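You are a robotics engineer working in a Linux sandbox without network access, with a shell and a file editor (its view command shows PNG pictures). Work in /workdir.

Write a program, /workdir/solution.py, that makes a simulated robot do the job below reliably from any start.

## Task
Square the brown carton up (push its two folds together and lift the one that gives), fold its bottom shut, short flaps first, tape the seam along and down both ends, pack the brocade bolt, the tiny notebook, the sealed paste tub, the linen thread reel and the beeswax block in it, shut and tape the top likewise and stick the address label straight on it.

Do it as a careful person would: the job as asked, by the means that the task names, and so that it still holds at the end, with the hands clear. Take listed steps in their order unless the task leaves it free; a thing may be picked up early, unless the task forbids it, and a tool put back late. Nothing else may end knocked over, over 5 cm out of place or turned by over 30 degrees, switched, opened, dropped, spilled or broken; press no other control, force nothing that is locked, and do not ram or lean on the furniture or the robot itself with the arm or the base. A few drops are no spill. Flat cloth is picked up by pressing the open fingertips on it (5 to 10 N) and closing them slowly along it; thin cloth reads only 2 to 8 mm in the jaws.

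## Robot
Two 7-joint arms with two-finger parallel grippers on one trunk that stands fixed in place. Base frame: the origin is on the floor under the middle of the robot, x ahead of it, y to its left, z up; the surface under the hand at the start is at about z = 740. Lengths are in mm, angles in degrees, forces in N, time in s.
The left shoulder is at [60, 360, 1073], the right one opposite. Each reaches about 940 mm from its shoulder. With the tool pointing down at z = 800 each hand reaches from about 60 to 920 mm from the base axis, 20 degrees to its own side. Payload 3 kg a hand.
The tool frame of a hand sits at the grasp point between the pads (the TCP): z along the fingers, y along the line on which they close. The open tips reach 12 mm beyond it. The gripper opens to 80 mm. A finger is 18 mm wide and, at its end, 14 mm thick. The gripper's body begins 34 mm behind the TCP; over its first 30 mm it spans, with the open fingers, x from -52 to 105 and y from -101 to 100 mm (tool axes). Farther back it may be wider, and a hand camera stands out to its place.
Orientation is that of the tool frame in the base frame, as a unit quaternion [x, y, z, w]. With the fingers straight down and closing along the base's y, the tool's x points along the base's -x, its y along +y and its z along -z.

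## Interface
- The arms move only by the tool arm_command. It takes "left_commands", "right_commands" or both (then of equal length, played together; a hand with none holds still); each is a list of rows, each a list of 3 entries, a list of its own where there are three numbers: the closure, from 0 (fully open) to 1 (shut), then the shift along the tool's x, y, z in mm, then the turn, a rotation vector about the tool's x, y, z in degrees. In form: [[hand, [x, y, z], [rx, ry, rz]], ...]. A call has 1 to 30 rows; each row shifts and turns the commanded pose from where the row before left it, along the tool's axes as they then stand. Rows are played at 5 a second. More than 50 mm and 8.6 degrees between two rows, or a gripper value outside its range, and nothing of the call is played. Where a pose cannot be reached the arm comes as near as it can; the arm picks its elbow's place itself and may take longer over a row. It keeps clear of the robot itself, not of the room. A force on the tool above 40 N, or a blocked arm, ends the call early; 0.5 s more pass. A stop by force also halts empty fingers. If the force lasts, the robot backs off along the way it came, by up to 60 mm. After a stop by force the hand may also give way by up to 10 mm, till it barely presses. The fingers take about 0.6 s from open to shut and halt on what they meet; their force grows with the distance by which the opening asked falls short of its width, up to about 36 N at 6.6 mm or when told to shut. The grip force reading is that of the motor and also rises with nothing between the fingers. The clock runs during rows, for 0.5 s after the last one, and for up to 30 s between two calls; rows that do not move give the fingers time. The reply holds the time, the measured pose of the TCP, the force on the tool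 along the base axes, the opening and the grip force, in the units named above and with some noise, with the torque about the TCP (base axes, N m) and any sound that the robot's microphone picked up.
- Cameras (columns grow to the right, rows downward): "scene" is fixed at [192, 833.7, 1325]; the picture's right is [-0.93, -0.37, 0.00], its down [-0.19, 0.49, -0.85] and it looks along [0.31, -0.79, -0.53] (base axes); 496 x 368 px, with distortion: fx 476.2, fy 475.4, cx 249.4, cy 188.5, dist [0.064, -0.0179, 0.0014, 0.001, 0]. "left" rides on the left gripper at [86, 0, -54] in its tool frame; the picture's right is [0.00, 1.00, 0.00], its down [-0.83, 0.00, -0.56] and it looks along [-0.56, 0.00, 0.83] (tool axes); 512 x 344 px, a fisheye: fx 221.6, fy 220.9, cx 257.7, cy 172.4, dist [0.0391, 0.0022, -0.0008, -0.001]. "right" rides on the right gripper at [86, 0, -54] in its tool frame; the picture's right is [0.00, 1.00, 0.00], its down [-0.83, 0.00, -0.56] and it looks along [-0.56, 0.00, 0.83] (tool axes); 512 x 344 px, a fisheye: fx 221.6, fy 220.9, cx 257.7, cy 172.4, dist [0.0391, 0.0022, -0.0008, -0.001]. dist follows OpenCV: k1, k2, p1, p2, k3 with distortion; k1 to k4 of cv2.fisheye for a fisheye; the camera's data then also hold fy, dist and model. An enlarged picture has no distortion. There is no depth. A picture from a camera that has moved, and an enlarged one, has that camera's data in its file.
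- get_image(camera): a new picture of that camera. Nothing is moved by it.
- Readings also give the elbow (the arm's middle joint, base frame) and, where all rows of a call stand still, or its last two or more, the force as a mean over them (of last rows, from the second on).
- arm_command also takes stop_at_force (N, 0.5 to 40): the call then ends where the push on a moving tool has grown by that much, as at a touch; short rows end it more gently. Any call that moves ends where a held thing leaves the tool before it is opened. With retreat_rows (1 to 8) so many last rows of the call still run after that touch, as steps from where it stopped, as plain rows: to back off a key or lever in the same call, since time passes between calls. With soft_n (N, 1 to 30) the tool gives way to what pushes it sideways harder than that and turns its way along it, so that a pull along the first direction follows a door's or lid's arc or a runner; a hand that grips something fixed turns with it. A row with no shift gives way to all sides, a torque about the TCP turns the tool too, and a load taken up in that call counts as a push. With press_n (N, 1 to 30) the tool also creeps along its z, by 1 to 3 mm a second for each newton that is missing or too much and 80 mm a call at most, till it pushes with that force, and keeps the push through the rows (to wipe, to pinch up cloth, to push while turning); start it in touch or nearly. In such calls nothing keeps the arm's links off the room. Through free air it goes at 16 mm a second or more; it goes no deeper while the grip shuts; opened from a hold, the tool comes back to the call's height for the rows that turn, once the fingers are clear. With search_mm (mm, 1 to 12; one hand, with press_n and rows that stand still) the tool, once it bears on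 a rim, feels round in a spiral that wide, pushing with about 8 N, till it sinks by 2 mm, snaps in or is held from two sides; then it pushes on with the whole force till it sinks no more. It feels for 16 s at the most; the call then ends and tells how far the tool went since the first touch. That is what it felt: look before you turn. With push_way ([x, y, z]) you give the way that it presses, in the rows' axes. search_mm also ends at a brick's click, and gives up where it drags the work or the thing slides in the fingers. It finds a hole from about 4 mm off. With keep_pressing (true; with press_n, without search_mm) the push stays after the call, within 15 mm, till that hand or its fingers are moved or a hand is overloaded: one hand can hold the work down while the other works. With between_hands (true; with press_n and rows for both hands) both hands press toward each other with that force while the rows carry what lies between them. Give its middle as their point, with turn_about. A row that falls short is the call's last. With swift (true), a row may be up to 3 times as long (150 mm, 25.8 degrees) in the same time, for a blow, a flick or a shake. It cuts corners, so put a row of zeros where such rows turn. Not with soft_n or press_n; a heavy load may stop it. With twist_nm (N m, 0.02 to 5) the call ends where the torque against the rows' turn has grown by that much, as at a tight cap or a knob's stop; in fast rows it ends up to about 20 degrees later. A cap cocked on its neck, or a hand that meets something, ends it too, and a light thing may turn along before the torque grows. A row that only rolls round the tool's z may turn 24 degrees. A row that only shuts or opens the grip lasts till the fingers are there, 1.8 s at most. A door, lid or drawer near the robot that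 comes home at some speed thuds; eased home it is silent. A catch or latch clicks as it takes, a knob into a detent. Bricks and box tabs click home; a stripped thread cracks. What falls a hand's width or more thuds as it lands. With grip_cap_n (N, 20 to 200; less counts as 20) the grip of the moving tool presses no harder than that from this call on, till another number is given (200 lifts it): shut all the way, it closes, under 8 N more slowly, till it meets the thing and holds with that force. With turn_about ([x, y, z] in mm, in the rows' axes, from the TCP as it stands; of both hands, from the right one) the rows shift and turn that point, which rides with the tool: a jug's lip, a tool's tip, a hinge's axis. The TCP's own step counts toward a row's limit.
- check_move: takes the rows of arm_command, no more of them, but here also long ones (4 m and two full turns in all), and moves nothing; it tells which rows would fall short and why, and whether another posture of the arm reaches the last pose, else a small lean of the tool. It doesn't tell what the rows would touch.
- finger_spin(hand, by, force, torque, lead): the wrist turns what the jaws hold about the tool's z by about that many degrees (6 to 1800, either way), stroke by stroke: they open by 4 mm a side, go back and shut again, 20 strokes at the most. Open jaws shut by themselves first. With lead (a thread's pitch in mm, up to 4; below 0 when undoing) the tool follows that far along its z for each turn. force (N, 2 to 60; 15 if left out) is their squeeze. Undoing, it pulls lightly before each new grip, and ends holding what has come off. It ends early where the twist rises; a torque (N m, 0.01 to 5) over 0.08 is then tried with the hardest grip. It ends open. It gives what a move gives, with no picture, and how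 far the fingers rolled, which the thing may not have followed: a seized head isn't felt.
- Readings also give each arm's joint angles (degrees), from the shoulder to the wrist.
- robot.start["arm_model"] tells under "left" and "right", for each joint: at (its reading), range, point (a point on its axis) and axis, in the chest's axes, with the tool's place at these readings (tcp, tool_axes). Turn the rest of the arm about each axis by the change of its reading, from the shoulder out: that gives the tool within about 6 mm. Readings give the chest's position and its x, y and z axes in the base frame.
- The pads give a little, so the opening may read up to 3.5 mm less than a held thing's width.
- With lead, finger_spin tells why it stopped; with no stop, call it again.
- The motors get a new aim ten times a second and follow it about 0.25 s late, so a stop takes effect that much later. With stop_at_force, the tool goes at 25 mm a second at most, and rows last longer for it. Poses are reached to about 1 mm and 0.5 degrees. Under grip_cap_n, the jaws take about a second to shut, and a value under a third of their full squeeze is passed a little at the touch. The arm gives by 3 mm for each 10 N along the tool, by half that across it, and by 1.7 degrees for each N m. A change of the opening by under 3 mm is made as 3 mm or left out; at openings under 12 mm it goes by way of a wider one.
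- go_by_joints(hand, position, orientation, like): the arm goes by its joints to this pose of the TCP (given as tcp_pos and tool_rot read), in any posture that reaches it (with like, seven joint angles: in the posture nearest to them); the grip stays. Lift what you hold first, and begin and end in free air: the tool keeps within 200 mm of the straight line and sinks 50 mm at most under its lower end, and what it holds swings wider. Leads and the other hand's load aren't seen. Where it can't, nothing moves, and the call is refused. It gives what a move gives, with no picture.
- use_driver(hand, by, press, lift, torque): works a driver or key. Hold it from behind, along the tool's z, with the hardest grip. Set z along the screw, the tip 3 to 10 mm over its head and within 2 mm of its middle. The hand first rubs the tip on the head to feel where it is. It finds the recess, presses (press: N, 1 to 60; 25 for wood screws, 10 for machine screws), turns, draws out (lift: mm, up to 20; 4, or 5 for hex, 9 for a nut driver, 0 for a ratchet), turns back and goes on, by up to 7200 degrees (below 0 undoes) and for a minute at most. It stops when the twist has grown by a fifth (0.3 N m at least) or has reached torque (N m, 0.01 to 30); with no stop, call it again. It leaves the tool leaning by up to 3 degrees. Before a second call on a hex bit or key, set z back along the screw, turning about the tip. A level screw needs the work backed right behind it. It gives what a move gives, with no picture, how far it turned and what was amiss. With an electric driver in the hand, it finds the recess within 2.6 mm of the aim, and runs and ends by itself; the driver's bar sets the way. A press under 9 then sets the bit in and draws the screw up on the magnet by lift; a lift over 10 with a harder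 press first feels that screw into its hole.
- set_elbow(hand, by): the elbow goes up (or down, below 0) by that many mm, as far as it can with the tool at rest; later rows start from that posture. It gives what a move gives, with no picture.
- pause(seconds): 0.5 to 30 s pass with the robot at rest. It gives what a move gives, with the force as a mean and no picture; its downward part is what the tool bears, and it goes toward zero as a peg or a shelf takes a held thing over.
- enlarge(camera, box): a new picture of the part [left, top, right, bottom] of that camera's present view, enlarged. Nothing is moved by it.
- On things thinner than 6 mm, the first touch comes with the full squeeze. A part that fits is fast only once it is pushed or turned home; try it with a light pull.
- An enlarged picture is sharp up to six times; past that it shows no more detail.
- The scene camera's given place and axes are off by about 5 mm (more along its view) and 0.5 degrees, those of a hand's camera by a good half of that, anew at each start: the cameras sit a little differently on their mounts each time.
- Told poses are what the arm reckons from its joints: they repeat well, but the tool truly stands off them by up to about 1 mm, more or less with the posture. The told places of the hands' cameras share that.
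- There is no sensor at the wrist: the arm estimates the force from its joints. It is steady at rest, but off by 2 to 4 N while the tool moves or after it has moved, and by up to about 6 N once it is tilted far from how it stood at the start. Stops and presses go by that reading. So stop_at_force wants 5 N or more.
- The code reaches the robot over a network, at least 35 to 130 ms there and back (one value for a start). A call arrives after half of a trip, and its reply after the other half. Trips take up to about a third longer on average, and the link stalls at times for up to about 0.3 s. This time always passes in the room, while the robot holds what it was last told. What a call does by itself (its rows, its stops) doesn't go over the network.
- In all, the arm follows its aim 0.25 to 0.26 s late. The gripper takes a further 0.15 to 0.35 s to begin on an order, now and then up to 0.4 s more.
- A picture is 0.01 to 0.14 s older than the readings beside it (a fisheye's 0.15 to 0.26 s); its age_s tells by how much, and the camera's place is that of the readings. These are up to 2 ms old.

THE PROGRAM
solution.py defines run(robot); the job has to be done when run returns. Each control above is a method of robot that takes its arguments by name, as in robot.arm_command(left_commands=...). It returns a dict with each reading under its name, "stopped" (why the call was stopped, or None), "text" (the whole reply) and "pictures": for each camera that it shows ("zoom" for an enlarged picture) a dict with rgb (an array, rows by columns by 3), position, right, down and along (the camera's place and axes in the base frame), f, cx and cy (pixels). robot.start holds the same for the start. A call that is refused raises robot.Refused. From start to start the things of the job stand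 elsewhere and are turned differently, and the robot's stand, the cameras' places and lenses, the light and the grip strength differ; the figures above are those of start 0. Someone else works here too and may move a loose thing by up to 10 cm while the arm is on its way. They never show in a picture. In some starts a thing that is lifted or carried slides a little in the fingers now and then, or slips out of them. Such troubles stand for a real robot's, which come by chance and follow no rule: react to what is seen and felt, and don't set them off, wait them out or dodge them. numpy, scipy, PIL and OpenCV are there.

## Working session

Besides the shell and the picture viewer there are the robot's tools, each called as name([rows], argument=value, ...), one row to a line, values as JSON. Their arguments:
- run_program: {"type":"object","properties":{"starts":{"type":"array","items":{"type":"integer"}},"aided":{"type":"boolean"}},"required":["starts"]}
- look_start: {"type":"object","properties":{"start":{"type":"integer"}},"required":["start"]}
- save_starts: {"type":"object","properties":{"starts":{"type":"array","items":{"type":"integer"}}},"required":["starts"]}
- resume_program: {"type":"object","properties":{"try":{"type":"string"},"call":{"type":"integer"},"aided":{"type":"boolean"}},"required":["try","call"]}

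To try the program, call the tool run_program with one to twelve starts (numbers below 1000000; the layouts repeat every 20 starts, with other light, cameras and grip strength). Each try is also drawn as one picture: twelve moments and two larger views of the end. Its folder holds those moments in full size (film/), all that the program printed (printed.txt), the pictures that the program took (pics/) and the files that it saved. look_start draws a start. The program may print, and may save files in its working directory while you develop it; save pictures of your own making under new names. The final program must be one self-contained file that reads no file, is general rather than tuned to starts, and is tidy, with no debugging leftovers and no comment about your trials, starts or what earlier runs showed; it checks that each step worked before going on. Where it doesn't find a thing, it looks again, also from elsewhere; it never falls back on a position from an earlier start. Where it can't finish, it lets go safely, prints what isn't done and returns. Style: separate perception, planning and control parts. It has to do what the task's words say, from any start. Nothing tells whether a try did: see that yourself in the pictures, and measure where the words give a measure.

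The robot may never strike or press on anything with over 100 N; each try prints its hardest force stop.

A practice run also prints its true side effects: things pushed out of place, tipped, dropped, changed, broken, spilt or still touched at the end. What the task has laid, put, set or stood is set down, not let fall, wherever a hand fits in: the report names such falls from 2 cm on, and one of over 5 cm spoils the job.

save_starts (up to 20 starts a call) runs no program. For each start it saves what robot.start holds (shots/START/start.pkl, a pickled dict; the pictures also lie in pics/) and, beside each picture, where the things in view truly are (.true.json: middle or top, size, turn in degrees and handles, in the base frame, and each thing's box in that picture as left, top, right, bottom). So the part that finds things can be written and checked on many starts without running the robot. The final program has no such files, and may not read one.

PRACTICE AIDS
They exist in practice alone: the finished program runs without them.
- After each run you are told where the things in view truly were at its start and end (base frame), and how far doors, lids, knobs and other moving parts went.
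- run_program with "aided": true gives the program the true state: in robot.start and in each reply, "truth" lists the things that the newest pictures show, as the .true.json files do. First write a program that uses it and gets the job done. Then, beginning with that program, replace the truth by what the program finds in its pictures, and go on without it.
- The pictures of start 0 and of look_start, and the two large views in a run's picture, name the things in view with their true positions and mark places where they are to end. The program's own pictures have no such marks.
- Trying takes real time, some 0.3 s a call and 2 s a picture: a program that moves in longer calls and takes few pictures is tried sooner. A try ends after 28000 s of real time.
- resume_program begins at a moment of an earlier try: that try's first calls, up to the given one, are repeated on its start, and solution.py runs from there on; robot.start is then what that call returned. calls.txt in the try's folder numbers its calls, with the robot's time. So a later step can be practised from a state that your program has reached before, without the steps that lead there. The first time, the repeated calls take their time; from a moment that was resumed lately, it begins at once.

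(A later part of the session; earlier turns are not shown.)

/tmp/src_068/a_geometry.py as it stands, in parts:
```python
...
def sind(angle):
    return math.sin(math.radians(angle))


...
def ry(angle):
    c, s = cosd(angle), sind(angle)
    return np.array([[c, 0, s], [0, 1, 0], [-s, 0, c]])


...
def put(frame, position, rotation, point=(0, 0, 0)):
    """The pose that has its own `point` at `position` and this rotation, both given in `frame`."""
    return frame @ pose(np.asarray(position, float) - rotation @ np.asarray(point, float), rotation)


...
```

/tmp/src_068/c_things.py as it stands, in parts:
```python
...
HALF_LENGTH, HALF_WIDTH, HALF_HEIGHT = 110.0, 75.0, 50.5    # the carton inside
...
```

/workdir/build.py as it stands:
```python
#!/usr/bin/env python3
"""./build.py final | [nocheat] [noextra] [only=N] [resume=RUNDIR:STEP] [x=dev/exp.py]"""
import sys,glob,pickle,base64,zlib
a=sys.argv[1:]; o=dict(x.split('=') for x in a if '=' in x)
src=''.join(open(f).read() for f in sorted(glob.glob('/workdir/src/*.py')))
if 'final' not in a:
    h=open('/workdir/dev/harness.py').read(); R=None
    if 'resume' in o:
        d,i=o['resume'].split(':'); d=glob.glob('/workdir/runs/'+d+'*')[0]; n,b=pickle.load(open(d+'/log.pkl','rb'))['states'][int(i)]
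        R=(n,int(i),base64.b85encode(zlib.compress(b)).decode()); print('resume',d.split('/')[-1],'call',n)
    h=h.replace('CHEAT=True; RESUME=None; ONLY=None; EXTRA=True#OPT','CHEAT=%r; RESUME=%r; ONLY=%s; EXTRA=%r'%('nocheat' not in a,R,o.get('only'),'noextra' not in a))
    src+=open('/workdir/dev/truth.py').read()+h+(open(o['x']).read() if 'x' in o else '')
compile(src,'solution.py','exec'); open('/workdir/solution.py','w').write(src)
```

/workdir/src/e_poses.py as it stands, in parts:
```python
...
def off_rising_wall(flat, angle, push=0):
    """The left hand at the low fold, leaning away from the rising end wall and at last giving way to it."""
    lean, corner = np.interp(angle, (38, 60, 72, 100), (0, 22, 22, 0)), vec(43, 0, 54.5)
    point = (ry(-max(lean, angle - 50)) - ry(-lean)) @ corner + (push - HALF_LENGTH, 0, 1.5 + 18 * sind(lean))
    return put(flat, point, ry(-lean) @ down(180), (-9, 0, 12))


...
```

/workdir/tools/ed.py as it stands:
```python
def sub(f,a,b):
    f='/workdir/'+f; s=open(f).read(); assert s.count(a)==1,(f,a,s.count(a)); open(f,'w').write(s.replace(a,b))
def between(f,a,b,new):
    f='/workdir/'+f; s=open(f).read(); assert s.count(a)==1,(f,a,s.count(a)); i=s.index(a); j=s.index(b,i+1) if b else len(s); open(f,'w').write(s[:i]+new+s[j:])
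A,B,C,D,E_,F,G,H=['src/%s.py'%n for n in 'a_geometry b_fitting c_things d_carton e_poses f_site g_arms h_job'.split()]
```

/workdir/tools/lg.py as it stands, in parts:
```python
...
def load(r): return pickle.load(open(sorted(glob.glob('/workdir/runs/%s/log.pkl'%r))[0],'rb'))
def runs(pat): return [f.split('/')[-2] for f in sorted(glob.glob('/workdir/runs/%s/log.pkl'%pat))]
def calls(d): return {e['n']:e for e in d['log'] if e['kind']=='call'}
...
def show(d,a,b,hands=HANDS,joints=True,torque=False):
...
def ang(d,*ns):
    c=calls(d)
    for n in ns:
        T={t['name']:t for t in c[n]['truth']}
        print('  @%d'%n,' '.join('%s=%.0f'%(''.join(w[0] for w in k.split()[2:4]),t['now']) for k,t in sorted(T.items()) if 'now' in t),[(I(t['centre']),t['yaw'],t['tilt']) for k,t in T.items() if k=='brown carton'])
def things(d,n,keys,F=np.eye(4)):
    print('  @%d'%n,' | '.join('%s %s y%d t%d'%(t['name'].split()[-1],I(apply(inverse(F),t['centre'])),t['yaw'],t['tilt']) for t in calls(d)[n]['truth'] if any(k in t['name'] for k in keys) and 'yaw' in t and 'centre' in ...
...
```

```bash
cd /workdir; cat > /tmp/e.py <<'E'
exec(open('tools/ed.py').read())
sub(E_,'''    point = (ry(-max(lean, angle - 50)) - ry(-lean)) @ corner + (push - HALF_LENGTH, 0, 1.5 + 18 * sind(lean))
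    return put(flat, point, ''','''    give = (ry(-max(lean, 1.25 * (angle - 54))) - ry(-lean)) @ corner
    return put(flat, give + (push - HALF_LENGTH, 0, 3.2 + 23 * sind(lean)), ''')
E
python3 /tmp/e.py; ./build.py nocheat; cat src/b_fitting.py
```

```text
# =============================================================================
# Perception: pictures, solid shapes, and fitting the one to the other
# =============================================================================

TABLE_Z = 740.0
TABLE_GREEN = vec(0.98, 1.11, 0.91)     # the table top's colour at unit brightness


class View:
    """A picture together with the camera that took it."""

    def __init__(self, picture, trim=None, gains=None):
        given = np.column_stack([picture["right"], picture["down"], picture["along"]])
        self.told = pose(picture["position"], Rotation.from_matrix(given).as_matrix())
        self.pose = self.told if trim is None else self.told @ trim
        self.focal = vec(picture["f"], picture.get("fy", picture["f"]))
        self.centre = vec(picture["cx"], picture["cy"])
        self.fisheye = picture["dist"] if picture.get("model") == "fisheye" else None
        self.between_fingers = picture.get("opening", 0) / 215
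        self.rgb = np.asarray(picture["rgb"], np.float32)
        if gains is not None:
            self.rgb = self.rgb * np.float32(gains)
        self.smooth = cv2.GaussianBlur(self.rgb, (0, 0), 0.6)

    def project(self, points, camera=None):
        local = apply(inverse(self.pose if camera is None else camera), points)
        if self.fisheye is None:
            return local[..., :2] / np.maximum(local[..., 2:], 1.0) * self.focal + self.centre
        radius = np.hypot(local[..., 0], local[..., 1]) + 1e-9
        angle = np.arctan2(radius, local[..., 2])
        k, square = self.fisheye, angle * angle
        bent = angle * (1 + square * (k[0] + square * (k[1] + square * (k[2] + square * k[3]))))
        return local[..., :2] * (bent / radius)[..., None] * self.focal + self.centre

    def shows(self, pixels):
        """Whether these pixels lie in the picture and clear of the camera's own hand."""
        rows, columns = self.rgb.shape[:2]
        u, v = pixels[..., 0], pixels[..., 1]
        inside = (u > 3) & (u < columns - 4) & (v > 3) & (v < rows - 4)
        if self.fisheye is None:
            return inside
        a, b = np.moveaxis((pixels - self.centre) / self.focal, -1, 0)
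        return inside & (np.hypot(a, b) < 1.1) & (b < np.where(np.abs(a) < self.between_fingers, 0.62, 0.26))

    def showing(self, feature):
        """This view with a feature of its colours, from 0 to 1, in place of the colours."""
        view = copy.copy(self)
        view.smooth = np.dstack([np.float32(100 * feature(self.smooth))] * 3)
        return view

    def evened(self, point, pixel=1.3, brightness=95):
        """This view with pixels at least that many mm wide at the point, and the light there made even."""
        view, scale = copy.copy(self), min(1, norm(point - self.pose[:3, 3]) / self.focal[0] / pixel)
        view.focal, view.centre = self.focal * scale, (self.centre + 0.5) * scale - 0.5
        rgb = cv2.resize(self.rgb, None, fx=scale, fy=scale, interpolation=cv2.INTER_AREA)
        light = cv2.medianBlur(np.uint8(np.clip(rgb.mean(-1), 10, 255)), 91)
        view.rgb = rgb * brightness / cv2.GaussianBlur(np.float32(light), (0, 0), 10)[..., None]
        view.smooth = cv2.GaussianBlur(view.rgb, (0, 0), 0.6)
        return view

    def colours(self, pixels):
        """Colours at an array of pixels with two leading dimensions."""
        return cv2.remap(self.smooth, np.float32(pixels), None, cv2.INTER_LINEAR,
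                         borderMode=cv2.BORDER_REPLICATE)


def brownness(rgb):
    """About 0.02 on the table, 0.15 on the boards and 0.22 on the carton, in light and in shade."""
    return (rgb[..., 0] - rgb[..., 2]) / (rgb.sum(-1) + 12)


def greenness(rgb):
    return (rgb[..., 1] - rgb[..., 0]) / (rgb.sum(-1) + 12)


def likeness(rgb, green, brown, green_spread, brown_spread):
    """From 0 to 1: how near the colours are to this greenness and brownness."""
    return np.exp(-((greenness(rgb) - green) / green_spread) ** 2 - ((brownness(rgb) - brown) / brown_spread) ** 2)


def step_strength(before, after):
    """How strongly two colours differ, whatever the light; hue counts more than brightness."""
    change = (after - before) / ((after + before).mean(-1, keepdims=True) / 2 + 25)
    bright = change.mean(-1, keepdims=True)
    return np.sqrt(bright[..., 0] ** 2 + 3 * ((change - bright) ** 2).sum(-1))


class Prism:
    """A convex solid: a counter-clockwise outline, drawn out along z."""

    def __init__(self, outline, bottom, top, spacing=8.0):
        outline = np.asarray(outline, float)
        side = np.roll(outline, -1, 0) - outline
        outward = unit(np.column_stack([side[:, 1], -side[:, 0]]))
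        count = len(outline)
        self.normals = np.vstack([np.column_stack([outward, np.zeros(count)]), [[0, 0, -1], [0, 0, 1]]])
        self.offsets = np.concatenate([(outward * outline).sum(1), [-bottom, top]])
        points, tangents, faces = [], [], []
        for i in range(count):
            here, there = outline[i], outline[(i + 1) % count]
            for start, end, pair in ((vec(*here, bottom), vec(*there, bottom), (i, count)),
                                     (vec(*here, top), vec(*there, top), (i, count + 1)),
                                     (vec(*here, bottom), vec(*here, top), (i, (i - 1) % count))):
                length = norm(end - start)
                steps = round(length / spacing) if length < 4 else max(1, round(length / spacing))
                for k in range(steps):
                    points.append(start + (end - start) * (k + 0.5) / steps)
                    tangents.append((end - start) / length)
                    faces.append(pair)
        self.points, self.tangents, self.faces = np.array(points), np.array(tangents), np.array(faces)
        self.sharp = (self.normals[self.faces[:, 0]] * self.normals[self.faces[:, 1]]).sum(1) < 0.6

    def edges_seen(self, eye):
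        """Which edge points lie on the outline or on a sharp edge that faces the eye."""
        front = (self.normals @ eye > self.offsets)[self.faces]
        return (front[:, 0] != front[:, 1]) | (front[:, 0] & self.sharp)

    def cast(self, eye, rays):
        """Distance to the solid along each ray (inf for a miss) and the normal met there."""
        slope = rays @ self.normals.T
        reach = (self.offsets - self.normals @ eye) / np.where(np.abs(slope) < 1e-9, 1e-9, slope)
        enter = np.where(slope < -1e-9, reach, -np.inf)
        leave = np.where(slope < -1e-9, np.inf, reach).min(1)
        first = enter.max(1)
        return np.where((first < leave) & (first > 0), first, np.inf), self.normals[enter.argmax(1)]


@lru_cache(maxsize=None)
def block(x0, x1, y0, y1, z0, z1, spacing=8.0):
    return Prism([(x0, y0), (x1, y0), (x1, y1), (x0, y1)], z0, z1, spacing)


@lru_cache(maxsize=None)
def drum(radius, z0, z1, spacing=8.0):
    angles = np.linspace(0, 2 * np.pi, 32, endpoint=False)
    return Prism(np.column_stack([np.cos(angles), np.sin(angles)]) * radius * 1.003, z0, z1, spacing)


def cast(parts, eye, targets):
    """Distance and surface normal where the rays from the eye to the targets first meet a part."""
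    rays = unit(targets - eye)
    nearest, normal = np.full(len(rays), np.inf), np.zeros_like(rays)
    for shape, frame in parts:
        distance, local = shape.cast(apply(inverse(frame), eye), rays @ frame[:3, :3])
        nearer = distance < nearest
        nearest[nearer], normal[nearer] = distance[nearer], local[nearer] @ frame[:3, :3].T
    return nearest, normal


class Edges:
    """The points on a model's edges that a view should show. A model is a list of (shape, frame)."""

    def __init__(self, view, parts, hiding=()):
        self.view = view
        eye = view.pose[:3, 3]
        seen = [shape.edges_seen(apply(inverse(frame), eye)) for shape, frame in parts]
        self.part = np.concatenate([np.full(mask.sum(), i) for i, mask in enumerate(seen)])
        self.local = np.vstack([shape.points[mask] for (shape, _), mask in zip(parts, seen)])
        tangent = np.vstack([shape.tangents[mask] @ frame[:3, :3].T
                             for (shape, frame), mask in zip(parts, seen)])
        points = self.points(parts)
        distance = np.linalg.norm(points - eye, axis=1)
        across = np.cross(tangent, unit(points - eye))
        steep = np.linalg.norm(across, axis=1) > 0.25
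        across = unit(across) * (distance / view.focal[0])[:, None]
        probes = np.vstack([points + across * pixels for pixels in (-3, -0.3, 0.3, 3)])
        depth, normal = cast(parts, eye, probes)
        depth, normal = depth.reshape(4, -1), normal.reshape(4, -1, 3)
        hit = np.isfinite(depth)
        depth = np.minimum(depth, 1e4)

        def differ(i, j, step):
            return ((normal[i] * normal[j]).sum(1) < 0.9) | (np.abs(depth[i] - depth[j]) > step)

        outer = (hit[0] == hit[1]) & (hit[2] == hit[3]) & (hit[1] != hit[2])
        inner = hit.all(0) & differ(1, 2, 8) & differ(0, 3, 40)
        unhidden = np.minimum(depth[1], depth[2]) > distance - 3
        if hiding:
            unhidden &= cast(hiding, eye, points)[0] > distance - 3
        pixels = view.project(points)
        keep = (outer | inner) & steep & unhidden & view.shows(pixels)
        across = np.where(hit[2][:, None], -across, across)
        along = unit(view.project(points + tangent) - pixels)
        sideways = np.column_stack([-along[:, 1], along[:, 0]])
        sideways *= np.sign(((view.project(points + across) - pixels) * sideways).sum(1))[:, None]
        self.part, self.local, self.outer = self.part[keep], self.local[keep], outer[keep]
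        self.outward = sideways[keep]

    def points(self, parts):
        frames = np.array([frame for _, frame in parts])[self.part]
        return np.einsum("nij,nj->ni", frames[:, :3, :3], self.local) + frames[:, :3, 3]

    def search(self, pixels, reach, brown=False):
        """Offset (px, outward) and strength of the picture's nearest clear edge at each point."""
        if not len(pixels):
            return np.zeros(0), np.zeros(0)
        along = self.outward[:, None, ::-1] * vec(-1, 1)

        def colours_at(offsets):
            line = pixels[:, None] + self.outward[:, None] * offsets[..., None]
            return sum(self.view.colours(line + along * k) for k in (-1.5, 0, 1.5)) / 3

        steps = np.arange(-reach - 1.5, reach + 1.6, 0.5)
        colour = colours_at(steps)
        strength = step_strength(colour[:, :-4], colour[:, 4:])
        if brown:
            fall = brownness(colour[:, :-4]) - brownness(colour[:, 4:])
            strength = np.where(self.outer[:, None], strength * np.clip(0.3 + fall / 0.06, 0, 1), strength)
        low, mid, high = strength[:, :-2], strength[:, 1:-1], strength[:, 2:]
        offsets = steps[3:-3]
        merit = np.where((mid >= low) & (mid > high), np.minimum(mid, 0.6) ** 0.7, 0)
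        merit = merit * np.exp(-0.7 * (offsets / reach) ** 2)
        best = np.arange(len(pixels)), merit.argmax(1)
        near = offsets[best[1]][:, None] + np.arange(-2.5, 2.6, 0.5)
        colour = colours_at(near)
        change = unit(colour[:, -2:].mean(1) - colour[:, :2].mean(1))[:, None]
        slope = np.maximum((np.diff(colour, axis=1) * change).sum(-1), 0) ** 2 + 1e-6
        return (slope * (near[:, 1:] - 0.25)).sum(1) / slope.sum(1), np.where(merit[best] > 0, mid[best], 0)


@dataclass
class Fit:
    values: np.ndarray
    support: float      # share of the model's outline that the pictures bear out
    count: int          # number of outline points in view


def fit(views, model, start, spread, reaches=(7, 5, 3, 2, 2), hiding=(), brown=False, cameras=None):
    """Move the model's values from `start` until its edges lie on those of the pictures.

    `model(values)` gives the parts, `spread` says how far each value is expected to be off, and
    `cameras(values)`, if given, yields a camera pose for each view, so that those are fitted too.
    """
    start, spread = np.asarray(start, float), np.asarray(spread, float)
    values, free = start.copy(), np.flatnonzero(spread > 0)
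    support, count = 0.0, 0

    def pixels_of(edges, trial):
        parts = model(trial)
        poses = cameras(trial) if cameras else [None] * len(edges)
        return [e.view.project(e.points(parts), camera) for e, camera in zip(edges, poses)]

    for reach in reaches:
        parts = model(values)
        edges = [Edges(view, parts, hiding) for view in views]
        pixels = pixels_of(edges, values)
        found = [e.search(p, reach, brown) for e, p in zip(edges, pixels)]
        offset, strength = (np.concatenate(column) for column in zip(*found))
        outer = np.concatenate([e.outer for e in edges])
        if outer.sum() < 8:
            return Fit(values, 0.0, int(outer.sum()))
        outward, flat = np.vstack([e.outward for e in edges]), np.vstack(pixels)
        slopes = np.zeros((len(offset), len(free)))
        for column, i in enumerate(free):
            trial = values.copy()
            trial[i] += 0.05
            slopes[:, column] = ((np.vstack(pixels_of(edges, trial)) - flat) * outward).sum(1) / 0.05
        trust = np.clip((strength - 0.03) / 0.15, 0, 1) * np.where(outer, 1.0, 0.35)
        stiffness, step = 4.0 / spread[free] ** 2, np.zeros(len(free))
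        for scale in np.geomspace(reach, max(0.5, reach / 4), 6):
            weight = trust / (1 + ((offset - slopes @ step) / scale) ** 2) ** 2
            step = np.linalg.solve(slopes.T @ (slopes * weight[:, None]) + np.diag(stiffness),
                                   slopes.T @ (weight * offset) + stiffness * (start - values)[free])
        values[free] += step
        borne_out = (np.abs(offset - slopes @ step) < 1.0) & (strength > 0.08)
        support, count = float(borne_out[outer].mean()), int(outer.sum())
    return Fit(values, support, count)


class TopView:
    """A level plane seen straight from above, each cell from the view that shows it best."""

    def __init__(self, views, height, middle=(650, 0), reach=(480, 720), cell=3.0):
        self.cell, self.corner = cell, vec(*middle[:2]) - reach
        x, y = np.meshgrid(*(self.corner[i] + np.arange(0, 2 * reach[i], cell) for i in (0, 1)), indexing="ij")
        self.points = np.stack([x, y, np.full_like(x, height)], -1)
        self.rgb, best = np.zeros(self.points.shape, np.float32), np.zeros(x.shape)
        for view in views:
            pixels = view.project(self.points)
            away = view.pose[:3, 3] - self.points
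            detail = view.shows(pixels) * away[..., 2] * view.focal[0] ** 2 / np.linalg.norm(away, axis=-1) ** 3
            better = detail > best
            self.rgb[better], best[better] = view.colours(pixels)[better], detail[better]
        self.seen = best > 0

    def morph(self, layer, operation, radius):
        size = 2 * round(radius / self.cell) + 1
        return cv2.morphologyEx(np.float32(layer), operation, cv2.getStructuringElement(cv2.MORPH_ELLIPSE, (size, size)))

    def edge_directions(self):
        """The clearness of the edge at each cell, times the cosine and sine of twice its direction."""
        light = cv2.GaussianBlur(self.rgb.mean(-1), (0, 0), 2)[..., None] + 25
        whole = cv2.erode(np.uint8(self.seen), np.ones((3, 3), np.uint8))[..., None]
        dx, dy = (2 * np.gradient(self.rgb, axis=i) / light * whole for i in (0, 1))
        dx, dy = (2 * d - 1.5 * d.mean(-1, keepdims=True) for d in (dx, dy))
        cosine, sine = (dx * dx - dy * dy).sum(-1), 2 * (dx * dy).sum(-1)
        scale = np.hypot(cosine, sine) + 0.01
        return np.float32(cosine / scale), np.float32(sine / scale)

    def scan(self, feature, outline, radius, yaws, band=9.0, count=1):
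        """The (x, y, yaw, score) at which a shape fits best, from 0 to about 1.

        Half of the score is for `feature` being higher inside the outline than around it, half for
        edges along it. `outline(x, y)` is the signed distance from the shape, within `radius` of its origin.
        """
        cells = math.ceil((radius + band) / self.cell)
        x, y = np.mgrid[-cells:cells + 1, -cells:cells + 1] * self.cell
        seen = np.float32(self.seen)
        known = np.float32(feature) * seen
        cosine, sine = self.edge_directions()

        def correlate(layer, kernel):
            return cv2.filter2D(layer, -1, np.float32(kernel), borderType=cv2.BORDER_CONSTANT)

        def mean(region):
            share = correlate(seen, region / region.sum())
            return np.where(share > 0.6, correlate(known, region / region.sum()) / np.maximum(share, 0.6), np.nan)

        scores = []
        for yaw in yaws:
            distance = outline(x * cosd(yaw) + y * sind(yaw), y * cosd(yaw) - x * sind(yaw))
            contrast = mean((distance < 0) & (distance > -2 * band)) - mean((distance > 0) & (distance < band))
            rim = np.clip(1 - np.abs(distance) / (1.2 * self.cell), 0, 1)
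            twice = 2 * np.arctan2(*np.gradient(distance)[::-1])
            edges = (correlate(cosine, rim * np.cos(twice)) + correlate(sine, rim * np.sin(twice))) / rim.sum()
            scores.append((contrast + edges) / 2)
        scores = np.nan_to_num(np.array(scores), nan=-1.0)
        best, found = scores.max(0), []
        for _ in range(count):
            i, j = np.unravel_index(best.argmax(), best.shape)
            found.append((*self.points[i, j, :2], yaws[scores[:, i, j].argmax()], float(best[i, j])))
            best[np.linalg.norm(self.points - self.points[i, j], axis=-1) < min(radius, 40)] = -1.0
        return found


def oblong(half_x, half_y, x0=0.0, y0=0.0):
    return lambda x, y: np.maximum(np.abs(x - x0) - half_x, np.abs(y - y0) - half_y)


def disc(radius, x0=0.0, y0=0.0):
    return lambda x, y: np.hypot(x - x0, y - y0) - radius


def colour_gains(view):
    """Factors for red, green and blue that give the table its usual colour and a brightness of 100."""
    top = TopView([view], TABLE_Z, cell=6.0)
    colours = top.rgb[top.seen]
    green = greenness(colours)
    table = np.median(colours[green > np.percentile(green, 92) - 0.025], 0)
    return 100 * TABLE_GREEN / table
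```

run_program(starts=[225,232,224,233,234,237], aided=true)

```text
start 225: the program ran to its end; ended at 749 s after 302 calls; force stops 0; side effects: brocade bolt was let fall 3 cm into its place; picture: runs/070_start225/film.png
truly, at the start (base frame, mm): brown carton middle [608.0, 148.0, 742.0], turned -60.0 degrees; brocade bolt middle [766.0, 500.0, 758.0], turned -74.0 degrees; brown carton inside top [569.0, 126.0, 818.0], turned -60.0 degrees; tiny notebook middle [833.0, 419.0, 755.0], turned -80.0 degrees; sealed paste tub middle [731.0, 394.0, 765.0], turned -76.0 degrees; linen thread reel middle [630.0, 364.0, 765.0], turned -76.0 degrees; beeswax block middle [632.0, 462.0, 756.0], turned -68.0 degrees; address label middle [648.0, -397.0, 821.0], turned -78.0 degrees; brown carton back bottom flap middle [606.0, -26.0, 751.0], turned to 0.0 degrees (shut 90.0, open 0.0); brown carton right bottom flap middle [627.0, -55.0, 744.0], turned to -0.0 degrees (shut 90.0, open 0.0); brown carton front bottom flap middle [531.0, 104.0, 742.0], turned to 0.0 degrees (shut 90.0, open 0.0); brown carton left bottom flap middle [517.0, 136.0, 748.0], turned to 0.0 degrees (shut 90.0, open 0.0); brown carton back wall middle [683.0, 18.0, 751.0], turned to 178.0 degrees (shut 90.0, open 0.0); red tape gun middle [625.0, -245.0, 775.0], turned 12.0 degrees; goods board middle [714.0, 441.0, 743.0], turned -76.0 degrees; brown carton left wall middle [590.0, 178.0, 748.0], turned to 2.0 degrees (shut 90.0, open 0.0)
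truly, at the end (base frame, mm): brown carton middle [538.0, 15.0, 792.0], turned 179.0 degrees; address label middle [534.0, 53.0, 845.0], turned -90.0 degrees; brown carton front top flap middle [539.0, 53.0, 843.0], turned to 90.4 degrees (shut 90.0, open 0.0); brown carton back top flap middle [534.0, 130.0, 843.0], turned to 90.4 degrees (shut 90.0, open 0.0); brown carton right top flap middle [463.0, 95.0, 837.0], turned to 92.5 degrees (shut 90.0, open 0.0); brown carton left top flap middle [610.0, 89.0, 836.0], turned to 94.7 degrees (shut 90.0, open 0.0); brown carton back wall middle [535.0, 168.0, 792.0], turned to 92.5 degrees (shut 90.0, open 0.0); brown carton right wall middle [425.0, 94.0, 792.0], turned to 87.5 degrees (shut 90.0, open 0.0); brown carton left wall middle [648.0, 90.0, 792.0], turned to 87.5 degrees (shut 90.0, open 0.0); brown carton front bottom flap middle [539.0, 53.0, 742.0], turned to 90.0 degrees (shut 90.0, open 0.0)
truly, parts that move: brown carton back bottom flap turns from 90 (shut) to 0 (open) degrees: 0 at the start, 0 to 90.5 on the way, 90 at the end; brown carton right bottom flap turns from 90 (shut) to 0 (open) degrees: -0 at the start, -0 to 162.2 on the way, 89.9 at the end; brown carton front bottom flap turns from 90 (shut) to 0 (open) degrees: 0 at the start, -0.1 to 90.4 on the way, 90 at the end; brown carton left bottom flap turns from 90 (shut) to 0 (open) degrees: 0 at the start, 0 to 149.7 on the way, 89.7 at the end; brown carton back wall turns from 90 (shut) to 0 (open) degrees: 178 at the start, 48.1 to 178 on the way, 92.5 at the end; brown carton left wall turns from 90 (shut) to 0 (open) degrees: 2 at the start, 2 to 95.7 on the way, 87.5 at the end; brown carton left top flap turns from 90 (shut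) to 0 (open) degrees: 0 at the start, 0 to 159.6 on the way, 94.7 at the end; brown carton back top flap turns from 90 (shut) to 0 (open) degrees: 0 at the start, -150.9 to 90.4 on the way, 90.4 at the end
  #77 carton off [ 1  1  0  0  1  8  1 14] 0.91
  #83 carton off [ 1  0  0  0  0  8  0 13] 0.82
  #125 carton off [ 1  0  1  0  0  8  0 12] 0.86
  #136 carton off [ 1  0  0  0  1  0  1 12] 0.88
  #284 label slip [ 2.1 -0.8 -1.4]
all steps done
clock 748 real 963

start 232: the program ran to its end; ended at 852 s after 330 calls; force stops 2, the hardest at 40 N; side effects: brocade bolt was let fall 3 cm into its place; picture: runs/070_start232/film.png
truly, at the start (base frame, mm): brown carton middle [484.0, 31.0, 742.0], turned -99.0 degrees; brocade bolt middle [643.0, 298.0, 758.0], turned -169.0 degrees; brown carton inside top [440.0, 38.0, 818.0], turned -99.0 degrees; tiny notebook middle [556.0, 239.0, 755.0], turned -175.0 degrees; sealed paste tub middle [540.0, 343.0, 765.0], turned -171.0 degrees; linen thread reel middle [520.0, 446.0, 765.0], turned -171.0 degrees; beeswax block middle [617.0, 435.0, 756.0], turned -163.0 degrees; address label middle [465.0, -479.0, 821.0], turned -96.0 degrees; brown carton back top flap middle [548.0, -131.0, 751.0], turned to 0.0 degrees (shut 90.0, open 0.0); brown carton back wall middle [460.0, -117.0, 751.0], turned to 178.0 degrees (shut 90.0, open 0.0); goods board middle [589.0, 355.0, 743.0], turned -171.0 degrees; red tape gun middle [490.0, -327.0, 775.0], turned -6.0 degrees; brown carton back bottom flap middle [373.0, -103.0, 751.0], turned to 0.0 degrees (shut 90.0, open 0.0); carton leaflet middle [808.0, -121.0, 873.0], turned -95.0 degrees; brown carton front top flap middle [572.0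, 17.0, 742.0], turned to 0.0 degrees (shut 90.0, open 0.0); brown carton right bottom flap middle [371.0, -138.0, 744.0], turned to -0.0 degrees (shut 90.0, open 0.0)
truly, at the end (base frame, mm): brown carton middle [454.0, -26.0, 792.0], turned -174.0 degrees; address label middle [443.0, 12.0, 845.0], turned -84.0 degrees; brown carton back top flap middle [436.0, 88.0, 843.0], turned to 90.4 degrees (shut 90.0, open 0.0); brown carton front top flap middle [450.0, 12.0, 843.0], turned to 90.4 degrees (shut 90.0, open 0.0); brown carton left top flap middle [516.0, 56.0, 837.0], turned to 93.6 degrees (shut 90.0, open 0.0); brown carton right top flap middle [369.0, 44.0, 837.0], turned to 93.1 degrees (shut 90.0, open 0.0); brown carton back wall middle [432.0, 126.0, 792.0], turned to 92.5 degrees (shut 90.0, open 0.0); brown carton left wall middle [554.0, 61.0, 792.0], turned to 87.5 degrees (shut 90.0, open 0.0); brown carton right wall middle [331.0, 39.0, 792.0], turned to 87.5 degrees (shut 90.0, open 0.0); brown carton back bottom flap middle [436.0, 88.0, 742.0], turned to 90.0 degrees (shut 90.0, open 0.0); goods board middle [589.0, 355.0, 743.0], turned -171.0 degrees
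truly, parts that move: brown carton back top flap turns from 90 (shut) to 0 (open) degrees: 0 at the start, -150.9 to 90.4 on the way, 90.4 at the end; brown carton back wall turns from 90 (shut) to 0 (open) degrees: 178 at the start, 47.8 to 178 on the way, 92.5 at the end; brown carton back bottom flap turns from 90 (shut) to 0 (open) degrees: 0 at the start, 0 to 90.6 on the way, 90 at the end; brown carton front top flap turns from 90 (shut) to 0 (open) degrees: 0 at the start, -151.2 to 90.4 on the way, 90.4 at the end; brown carton right bottom flap turns from 90 (shut) to 0 (open) degrees: -0 at the start, -0.4 to 166 on the way, 90 at the end; brown carton front bottom flap turns from 90 (shut) to 0 (open) degrees: 0 at the start, -0.1 to 90.4 on the way, 90 at the end; brown carton left wall turns from 90 (shut) to 0 (open) degrees: 2 at the start, 2 to 99.2 on the way, 87.5 at the end; brown carton left bottom flap turns from 90 (shut) to 0 (open) degrees: 0 at the start, 0 to 146.8 on the way, 89.7 at the end
Trouble while trying to square the carton up: stopped in row 8 (right hand): the force on the tool passed its limit at 40 N (the readings are from after the stop); the commanded pose is now the measured one
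   (call 36)
Trouble while trying to square the carton up: stopped in row 30 (right hand): the force on the tool passed its limit at 40 N (the readings are from after the stop); the commanded pose is now the measured one
   (call 47)
  #99 carton off [ 0  0  0  0  0  5  1 14] 0.93
  #213 linen thread reel off None
  #312 label slip [ 2.7 -1.4 -2. ]
all steps done
clock 850 real 1073

start 224: the program ran to its end; ended at 844 s after 338 calls; force stops 1, the hardest at 42 N; side effects: brocade bolt was let fall 3 cm into its place; picture: runs/070_start224/film.png
truly, at the start (base frame, mm): brown carton middle [466.0, -34.0, 742.0], turned -89.0 degrees; brocade bolt middle [571.0, 342.0, 758.0], turned -56.0 degrees; brown carton inside top [421.0, -35.0, 818.0], turned -89.0 degrees; tiny notebook middle [660.0, 286.0, 755.0], turned -62.0 degrees; sealed paste tub middle [571.0, 230.0, 765.0], turned -58.0 degrees; linen thread reel middle [485.0, 170.0, 765.0], turned -58.0 degrees; beeswax block middle [455.0, 264.0, 756.0], turned -50.0 degrees; address label middle [542.0, -523.0, 821.0], turned -89.0 degrees; brown carton back top flap middle [557.0, -183.0, 751.0], turned to 0.0 degrees (shut 90.0, open 0.0); brown carton back wall middle [469.0, -184.0, 751.0], turned to 178.0 degrees (shut 90.0, open 0.0); brown carton right top flap middle [554.0, -218.0, 744.0], turned to -0.0 degrees (shut 90.0, open 0.0); brown carton right wall middle [469.0, -220.0, 744.0], turned to 2.0 degrees (shut 90.0, open 0.0); goods board middle [540.0, 270.0, 743.0], turned -58.0 degrees; red tape gun middle [550.0, -369.0, 775.0], turned 1.0 degrees; brown carton back bottom flap middle [380.0, -186.0, 751.0], turned to 0.0 degrees (shut 90.0, open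 0.0); brown carton right bottom flap middle [384.0, -221.0, 744.0], turned to -0.0 degrees (shut 90.0, open 0.0)
truly, at the end (base frame, mm): brown carton middle [520.0, -87.0, 792.0], turned -179.0 degrees; address label middle [514.0, -47.0, 845.0], turned -87.0 degrees; brown carton front top flap middle [519.0, -49.0, 843.0], turned to 90.4 degrees (shut 90.0, open 0.0); brown carton back top flap middle [511.0, 28.0, 843.0], turned to 90.4 degrees (shut 90.0, open 0.0); brown carton right top flap middle [441.0, -11.0, 837.0], turned to 93.4 degrees (shut 90.0, open 0.0); brown carton left top flap middle [589.0, -10.0, 837.0], turned to 92.9 degrees (shut 90.0, open 0.0); brown carton back wall middle [510.0, 66.0, 792.0], turned to 92.5 degrees (shut 90.0, open 0.0); brown carton right wall middle [403.0, -13.0, 792.0], turned to 87.5 degrees (shut 90.0, open 0.0); brown carton left wall middle [627.0, -7.0, 792.0], turned to 87.5 degrees (shut 90.0, open 0.0); brown carton front bottom flap middle [519.0, -49.0, 742.0], turned to 90.0 degrees (shut 90.0, open 0.0); goods board middle [537.0, 281.0, 743.0], turned -61.0 degrees
truly, parts that move: brown carton back top flap turns from 90 (shut) to 0 (open) degrees: 0 at the start, -151 to 90.4 on the way, 90.4 at the end; brown carton back wall turns from 90 (shut) to 0 (open) degrees: 178 at the start, 48 to 178 on the way, 92.5 at the end; brown carton right top flap turns from 90 (shut) to 0 (open) degrees: -0 at the start, -0.2 to 157.3 on the way, 93.4 at the end; brown carton right wall turns from 90 (shut) to 0 (open) degrees: 2 at the start, 2 to 132 on the way, 87.5 at the end; brown carton back bottom flap turns from 90 (shut) to 0 (open) degrees: 0 at the start, -0.1 to 90.4 on the way, 90.3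 at the end; brown carton right bottom flap turns from 90 (shut) to 0 (open) degrees: -0 at the start, -0.2 to 156.6 on the way, 89.9 at the end; brown carton front bottom flap turns from 90 (shut) to 0 (open) degrees: 0 at the start, -0.3 to 90.4 on the way, 90 at the end; brown carton left wall turns from 90 (shut) to 0 (open) degrees: 2 at the start, 2 to 98.3 on the way, 87.5 at the end
Trouble while trying to square the carton up: stopped in row 6 (right hand): the force on the tool passed its limit at 42 N (the readings are from after the stop); the commanded pose is now the measured one
   (call 36)
  #95 carton off [-1  1  0  1  0 10  0 13] 0.85
  #99 handle [ 0.   1.2  0.6  0.  -2.5 -0.5]
  #137 carton off [ 0  0  0  0 -1 10  0 13] 0.90
  #148 carton off [ 0  0  0  0  0  0  0 13] 0.88
Trouble while trying to pack the beeswax block: stopped in row 5 (left hand): the held thing left the tool; the commanded pose is now the measured one
   (call 221)
  #320 label slip [ 1.7 -1.  -1.9]
all steps done
clock 843 real 1065

start 233: the program ran to its end; ended at 771 s after 301 calls; force stops 0; side effects: none; picture: runs/070_start233/film.png
truly, at the start (base frame, mm): brown carton middle [538.0, 124.0, 742.0], turned -106.0 degrees; brocade bolt middle [594.0, 387.0, 758.0], turned 179.0 degrees; brown carton inside top [495.0, 136.0, 818.0], turned -106.0 degrees; tiny notebook middle [497.0, 347.0, 755.0], turned 173.0 degrees; sealed paste tub middle [502.0, 452.0, 765.0], turned 177.0 degrees; linen thread reel middle [503.0, 557.0, 765.0], turned 177.0 degrees; beeswax block middle [596.0, 527.0, 756.0], turned -175.0 degrees; address label middle [548.0, -415.0, 821.0], turned -92.0 degrees; brown carton back bottom flap middle [411.0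, 5.0, 751.0], turned to 0.0 degrees (shut 90.0, open 0.0); goods board middle [552.0, 454.0, 743.0], turned 177.0 degrees; brown carton back wall middle [497.0, -20.0, 751.0], turned to 178.0 degrees (shut 90.0, open 0.0); brown carton front bottom flap middle [453.0, 149.0, 742.0], turned to 0.0 degrees (shut 90.0, open 0.0); brown carton left bottom flap middle [466.0, 181.0, 748.0], turned to 0.0 degrees (shut 90.0, open 0.0); brown carton left wall middle [548.0, 158.0, 748.0], turned to 2.0 degrees (shut 90.0, open 0.0); brown carton back top flap middle [582.0, -44.0, 751.0], turned to 0.0 degrees (shut 90.0, open 0.0); brown carton front top flap middle [623.0, 100.0, 742.0], turned to 0.0 degrees (shut 90.0, open 0.0)
truly, at the end (base frame, mm): brown carton middle [449.0, -5.0, 792.0], turned -176.0 degrees; address label middle [441.0, 32.0, 845.0], turned -84.0 degrees; brown carton front top flap middle [446.0, 33.0, 843.0], turned to 90.4 degrees (shut 90.0, open 0.0); brown carton back top flap middle [434.0, 110.0, 843.0], turned to 90.4 degrees (shut 90.0, open 0.0); brown carton right top flap middle [367.0, 68.0, 838.0], turned to 92.1 degrees (shut 90.0, open 0.0); brown carton left top flap middle [514.0, 75.0, 836.0], turned to 94.5 degrees (shut 90.0, open 0.0); brown carton back wall middle [432.0, 148.0, 792.0], turned to 92.5 degrees (shut 90.0, open 0.0); brown carton right wall middle [329.0, 64.0, 792.0], turned to 87.5 degrees (shut 90.0, open 0.0); brown carton left wall middle [552.0, 79.0, 792.0], turned to 87.5 degrees (shut 90.0, open 0.0); brown carton back bottom flap middle [434.0, 110.0, 742.0], turned to 90.0 degrees (shut 90.0, open 0.0); carton leaflet middle [836.0, 96.0, 873.0], turned -101.0 degrees
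truly, parts that move: brown carton back bottom flap turns from 90 (shut) to 0 (open) degrees: 0 at the start, 0 to 90.5 on the way, 90 at the end; brown carton back wall turns from 90 (shut) to 0 (open) degrees: 178 at the start, 49.4 to 178 on the way, 92.5 at the end; brown carton front bottom flap turns from 90 (shut) to 0 (open) degrees: 0 at the start, -0.2 to 90.5 on the way, 90 at the end; brown carton left bottom flap turns from 90 (shut) to 0 (open) degrees: 0 at the start, 0 to 151.3 on the way, 89.7 at the end; brown carton left wall turns from 90 (shut) to 0 (open) degrees: 2 at the start, 2 to 97.3 on the way, 87.5 at the end; brown carton back top flap turns from 90 (shut) to 0 (open) degrees: 0 at the start, -151 to 90.4 on the way, 90.4 at the end; brown carton front top flap turns from 90 (shut) to 0 (open) degrees: 0 at the start, -151.5 to 90.4 on the way, 90.4 at the end; brown carton right wall turns from 90 (shut) to 0 (open) degrees: 2 at the start, 2 to 130.6 on the way, 87.5 at the end
  #125 carton off [ 0  0  1  0  1 10  0 12] 0.70
  #136 carton off [ 0 -2  0  0  0  0 -1 13] 0.87
  #175 sealed paste tub off None
  #185 linen thread reel off None
  #283 label slip [ 1.1  1.3 -1.6]
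all steps done
clock 770 real 975

start 234: the program ran to its end; ended at 783 s after 320 calls; force stops 0; side effects: none; picture: runs/070_start234/film.png
truly, at the start (base frame, mm): brocade bolt middle [586.0, 440.0, 758.0], turned -9.0 degrees; brown carton inside top [574.0, 60.0, 818.0], turned -122.0 degrees; tiny notebook middle [688.0, 465.0, 755.0], turned -15.0 degrees; sealed paste tub middle [667.0, 362.0, 765.0], turned -11.0 degrees; linen thread reel middle [651.0, 258.0, 765.0], turned -11.0 degrees; beeswax block middle [563.0, 301.0, 756.0], turned -3.0 degrees; address label middle [632.0, -477.0, 821.0], turned -87.0 degrees; goods board middle [617.0, 367.0, 743.0], turned -11.0 degrees; brown carton back bottom flap middle [457.0, -43.0, 751.0], turned to 0.0 degrees (shut 90.0, open 0.0); brown carton right bottom flap middle [441.0, -75.0, 744.0], turned to -0.0 degrees (shut 90.0, open 0.0); brown carton left bottom flap middle [559.0, 111.0, 748.0], turned to 0.0 degrees (shut 90.0, open 0.0); brown carton back wall middle [532.0, -91.0, 751.0], turned to 178.0 degrees (shut 90.0, open 0.0); brown carton right wall middle [513.0, -120.0, 744.0], turned to 2.0 degrees (shut 90.0, open 0.0); brown carton front bottom flap middle [537.0, 84.0, 742.0], turned to 0.0 degrees (shut 90.0, open 0.0); brown carton left wall middle [631.0, 66.0, 748.0], turned to 2.0 degrees (shut 90.0, open 0.0); brown carton back top flap middle [607.0, -138.0, 751.0], turned to 0.0 degrees (shut 90.0, open 0.0)
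truly, at the end (base frame, mm): brown carton middle [529.0, -79.0, 792.0], turned -179.0 degrees; address label middle [523.0, -41.0, 845.0], turned -88.0 degrees; brown carton back top flap middle [522.0, 36.0, 843.0], turned to 90.4 degrees (shut 90.0, open 0.0); brown carton front top flap middle [529.0, -41.0, 843.0], turned to 90.4 degrees (shut 90.0, open 0.0); brown carton right top flap middle [452.0, -2.0, 837.0], turned to 92.9 degrees (shut 90.0, open 0.0); brown carton left top flap middle [599.0, -3.0, 837.0], turned to 93.7 degrees (shut 90.0, open 0.0); brown carton back wall middle [521.0, 74.0, 792.0], turned to 92.5 degrees (shut 90.0, open 0.0); brown carton left wall middle [637.0, -1.0, 792.0], turned to 87.5 degrees (shut 90.0, open 0.0); brown carton right wall middle [414.0, -3.0, 792.0], turned to 87.5 degrees (shut 90.0, open 0.0); brown carton front bottom flap middle [529.0, -41.0, 742.0], turned to 90.0 degrees (shut 90.0, open 0.0)
truly, parts that move: brown carton back bottom flap turns from 90 (shut) to 0 (open) degrees: 0 at the start, -0.2 to 90.6 on the way, 90 at the end; brown carton right bottom flap turns from 90 (shut) to 0 (open) degrees: -0 at the start, -0 to 159.3 on the way, 89.9 at the end; brown carton left bottom flap turns from 90 (shut) to 0 (open) degrees: 0 at the start, 0 to 152.6 on the way, 89.7 at the end; brown carton back wall turns from 90 (shut) to 0 (open) degrees: 178 at the start, 47.9 to 178 on the way, 92.5 at the end; brown carton right wall turns from 90 (shut) to 0 (open) degrees: 2 at the start, 2 to 132.1 on the way, 87.5 at the end; brown carton front bottom flap turns from 90 (shut) to 0 (open) degrees: 0 at the start, -0.3 to 90.6 on the way, 90 at the end; brown carton left wall turns from 90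 (shut) to 0 (open) degrees: 2 at the start, 2 to 97.7 on the way, 87.5 at the end; brown carton back top flap turns from 90 (shut) to 0 (open) degrees: 0 at the start, -151 to 90.4 on the way, 90.4 at the end
  #124 carton off [ 0 -1  1  0  0  9  0 13] 0.81
  #135 carton off [ 0 -1  0  0  0  0  0 13] 0.92
Trouble while trying to pack the brocade bolt: stopped in row 4 (left hand): the held thing left the tool; the commanded pose is now the measured one
   (call 157)
Trouble while trying to pack the beeswax block: stopped in row 7 (left hand): the held thing left the tool; the commanded pose is now the measured one
   (call 208)
  #302 label slip [ 2.  -0.4 -2.3]
all steps done
clock 782 real 987

start 237: the program ran to its end; ended at 449 s after 179 calls; force stops 0; side effects: none; picture: runs/070_start237/film.png
truly, at the start (base frame, mm): brown carton middle [500.0, 23.0, 742.0], turned -74.0 degrees; brocade bolt middle [589.0, 264.0, 758.0], turned 92.0 degrees; brown carton inside top [457.0, 11.0, 818.0], turned -74.0 degrees; tiny notebook middle [544.0, 359.0, 755.0], turned 86.0 degrees; sealed paste tub middle [649.0, 359.0, 765.0], turned 90.0 degrees; linen thread reel middle [754.0, 364.0, 765.0], turned 90.0 degrees; beeswax block middle [729.0, 269.0, 756.0], turned 98.0 degrees; address label middle [575.0, -508.0, 821.0], turned -78.0 degrees; brown carton back wall middle [541.0, -121.0, 751.0], turned to 178.0 degrees (shut 90.0, open 0.0); brown carton back bottom flap middle [456.0, -146.0, 751.0], turned to 0.0 degrees (shut 90.0, open 0.0); brown carton right wall middle [551.0, -155.0, 744.0], turned to 2.0 degrees (shut 90.0, open 0.0); brown carton right bottom flap middle [469.0, -178.0, 744.0], turned to -0.0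 degrees (shut 90.0, open 0.0); goods board middle [654.0, 309.0, 743.0], turned 90.0 degrees; brown carton back top flap middle [627.0, -96.0, 751.0], turned to 0.0 degrees (shut 90.0, open 0.0); red tape gun middle [554.0, -356.0, 775.0], turned 12.0 degrees; brown carton front bottom flap middle [414.0, -2.0, 742.0], turned to 0.0 degrees (shut 90.0, open 0.0)
truly, at the end (base frame, mm): brown carton middle [500.0, -81.0, 792.0], turned 177.0 degrees; brocade bolt middle [580.0, 292.0, 758.0], turned 91.0 degrees; brown carton inside top [504.0, -5.0, 748.0], turned 177.0 degrees; tiny notebook middle [544.0, 359.0, 755.0], turned 86.0 degrees; sealed paste tub middle [651.0, 359.0, 765.0], turned 90.0 degrees; linen thread reel middle [754.0, 364.0, 765.0], turned 90.0 degrees; beeswax block middle [729.0, 269.0, 756.0], turned 98.0 degrees; address label middle [575.0, -508.0, 821.0], turned -78.0 degrees; goods board middle [654.0, 309.0, 743.0], turned 90.0 degrees; brown carton back top flap middle [503.0, 110.0, 844.0], turned to -89.1 degrees (shut 90.0, open 0.0); brown carton left top flap middle [612.0, -10.0, 877.0], turned to 0.0 degrees (shut 90.0, open 0.0); brown carton back wall middle [501.0, 72.0, 792.0], turned to 92.5 degrees (shut 90.0, open 0.0); brown carton right top flap middle [389.0, 1.0, 877.0], turned to 0.0 degrees (shut 90.0, open 0.0); brown carton left wall middle [612.0, -10.0, 792.0], turned to 87.5 degrees (shut 90.0, open 0.0); brown carton front top flap middle [498.0, -119.0, 844.0], turned to -88.2 degrees (shut 90.0, open 0.0); brown carton back bottom flap middle [499.0, 34.0, 742.0], turned to 90.3 degrees (shut 90.0, open 0.0)
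truly, parts that move: brown carton back wall turns from 90 (shut) to 0 (open) degrees: 178 at the start, 48.1 to 178 on the way, 92.5 at the end; brown carton back bottom flap turns from 90 (shut) to 0 (open) degrees: 0 at the start, 0 to 90.5 on the way, 90.3 at the end; brown carton right wall turns from 90 (shut) to 0 (open) degrees: 2 at the start, 2 to 131.9 on the way, 87.5 at the end; brown carton right bottom flap turns from 90 (shut) to 0 (open) degrees: -0 at the start, -0 to 158.2 on the way, 91.4 at the end; brown carton back top flap turns from 90 (shut) to 0 (open) degrees: 0 at the start, -151.5 to 1.4 on the way, -89.1 at the end; brown carton front bottom flap turns from 90 (shut) to 0 (open) degrees: 0 at the start, 0 to 90.5 on the way, 90.2 at the end; brown carton left wall turns from 90 (shut) to 0 (open) degrees: 2 at the start, 2 to 97.3 on the way, 87.5 at the end; brown carton left bottom flap turns from 90 (shut) to 0 (open) degrees: 0 at the start, 0 to 153 on the way, 90.3 at the end
  #76 carton off [ 0 -1  0  0  1 10  1 13] 0.95
  #82 carton off [-1 -1  0  1  0 10  0 13] 0.79
  #125 carton off [ 0 -1  0  0 -1 10 -1 13] 0.88
  #136 carton off [ 1 -2  0  0  0  0  0 13] 0.80
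Trouble while trying to pack the brocade bolt: the fingers met something on their way down
   (call 160)
Trouble while trying to pack the brocade bolt: the fingers met something on their way down
   (call 168)
Trouble while trying to pack the brocade bolt: the fingers met something on their way down
   (call 176)
FAILED step 9 pack the brocade bolt
clock 449 real 543
```

```bash
cd /workdir; cat > /tmp/a.py <<'E'
exec(open('tools/lg.py').read())
for r in runs('070*'):
    d=load(r); print(r); c=calls(d)
    n=[k for k in c if c[k]['rows'].get('left_commands')==30 and c[k]['rows'].get('right_commands')==30 and k>d['states'][1][0]+5 and c[k]['r']['left_tcp_pos'][2]<780][0]
    show(d,n,n+1,joints='224' in r or '232' in r,torque=True)
d=load('070_start232'); show(d,47,47,joints=False,torque=True); ang(d,29,37,48)
d=load('070_start224'); ang(d,29,37); 
for n in (28,37,41,42,60,80,120,150,170): 
    if n in calls(d): things(d,n,['goods board'])
d=load('070_start237'); show(d,157,160,['left'],torque=True); things(d,159,['bolt','carton inside'])
E
python3 /tmp/a.py | cut -c1-250
```

```text
070_start224
#35 t95 |L 379 59 758 e(0 4 -1;0) F(-1 9 -4) o0.0 M(0.06 0.03 -0.08) q[2 33 25 150 -36 -11 -31] |R 381 -203 888 e(1 -2 4;0) F(-1 -8 10) o80.2 M(0.10 0.01 0.03) q[27 -12 -2 166 28 23 0] 
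#36 t97 |L 379 60 759 e(0 -57 -7;21) F(0 4 1) o0.0 M(-0.12 0.06 -0.12) q[1 32 26 150 -36 -10 -31] |R 381 -188 893 e(1 -75 -2;0) F(2 -2 0) o79.6 M(0.08 0.25 0.04) q[28 -12 0 165 27 24 4] 
    withdraw
070_start225
#35 t90 |L 526 209 758 e(-1 3 -1;0) F(2 5 -6) o0.0 M(0.18 0.37 -0.09) |R 564 -52 889 e(2 -3 5;0) F(-1 -5 8) o80.0 M(0.12 -0.18 -0.06) 
#36 t95 |L 518 270 767 e(0 3 1;1) F(0 6 1) o0.0 M(-0.62 0.12 -0.02) |R 551 37 901 e(1 -3 6;1) F(-2 -7 10) o80.0 M(-0.07 -0.09 -0.18) 
070_start232
#35 t94 |L 453 128 758 e(1 4 -2;0) F(2 9 -4) o0.0 M(-0.08 0.24 -0.03) q[-25 38 41 145 -22 5 -68] |R 411 -132 889 e(0 -2 5;0) F(-1 -9 12) o80.1 M(-0.01 -0.21 -0.30) q[31 -3 3 157 27 20 18] 
#36 t96 |L 453 132 761 e(-9 -53 -5;20) F(0 3 1) o0.0 M(-0.08 0.26 -0.04) q[-24 36 40 145 -22 5 -67] |R 415 -109 894 e(-11 -68 -2;0) F(1 -5 0) o80.1 M(0.27 -0.19 -0.23) q[31 -2 5 154 25 21 22] 
    withdraw
070_start233
#35 t93 |L 560 164 761 e(1 2 1;0) F(1 5 2) o0.0 M(-0.18 -0.11 0.04) |R 456 -75 886 e(0 -1 2;0) F(-1 -6 1) o80.0 M(0.28 -0.05 0.03) 
#36 t98 |L 585 222 767 e(2 3 1;1) F(3 8 2) o0.0 M(-0.84 0.24 0.14) |R 492 6 899 e(-1 -2 4;0) F(-5 -9 8) o80.0 M(0.03 0.11 -0.08) 
070_start234
#35 t89 |L 662 98 760 e(2 3 1;0) F(4 4 1) o0.0 M(0.04 0.26 -0.07) |R 549 -138 887 e(0 -1 3;0) F(-2 -3 6) o80.0 M(-0.04 -0.19 -0.10) 
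#36 t94 |L 688 155 767 e(1 4 1;1) F(4 7 4) o0.0 M(-0.66 0.71 0.01) |R 587 -58 900 e(-1 -2 5;0) F(-2 -6 9) o80.0 M(-0.05 -0.08 0.13) 
070_start237
#35 t89 |L 474 89 757 e(0 3 -2;1) F(0 6 -4) o0.0 M(0.19 -0.20 0.15) |R 484 -173 888 e(1 -2 4;0) F(-3 -9 11) o80.2 M(0.26 -0.09 0.13) 
#36 t94 |L 473 151 767 e(0 3 1;1) F(0 9 1) o0.0 M(-0.79 -0.12 -0.10) |R 481 -84 900 e(1 -2 5;0) F(-2 -8 12) o79.9 M(-0.11 -0.10 0.09) 
#47 t134 |L 436 68 761 e(1 2 0;0) F(0 4 0) o0.0 M(-0.13 0.09 -0.22) |R 402 -173 894 e(0 0 3;0) F(0 -3 -1) o80.1 M(0.16 -0.24 -0.05) 
    withdraw
  @29 bt=0 bw=178 lb=0 lt=0 lw=2 rb=-0 rt=-0 rw=2 [('442 60 742', -99.0, 0)]
  @37 bb=0 bt=0 bw=108 lb=0 lt=0 lw=72 rb=-0 rt=-0 rw=72 [('433 10 742', -99.0, 0)]
  @48 bb=0 bt=0 bw=108 lb=-0 lt=0 lw=72 rb=-0 rw=72 [('419 -55 742', -98.0, 0)]
  @29 bt=-0 bw=178 lb=0 lt=0 lw=2 rb=-0 rt=0 rw=2 [('379 -5 742', -90.0, 0)]
  @37 bb=0 bt=0 bw=110 lb=0 lt=0 lw=70 rb=0 rt=-0 rw=70 [('380 -64 742', -90.0, 0)]
  @28 
  @37 
  @41 
  @42 
  @60 
  @80 
  @120 
  @150 
  @170 board 537 281 743 y-61 t0
#158 t416 |L 637 293 800 e(0 0 0;0) F(1 1 0) o72.5 M(-0.16 0.07 0.15) q[14 38 -9 103 10 58 1] 
#160 t417 |L 638 294 798 e(1 0 32;0) F(1 0 0) o72.5 M(0.08 0.21 0.05) q[14 39 -9 103 9 58 1] 
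    withdraw
  @159 bolt 580 292 758 y91 t0
```

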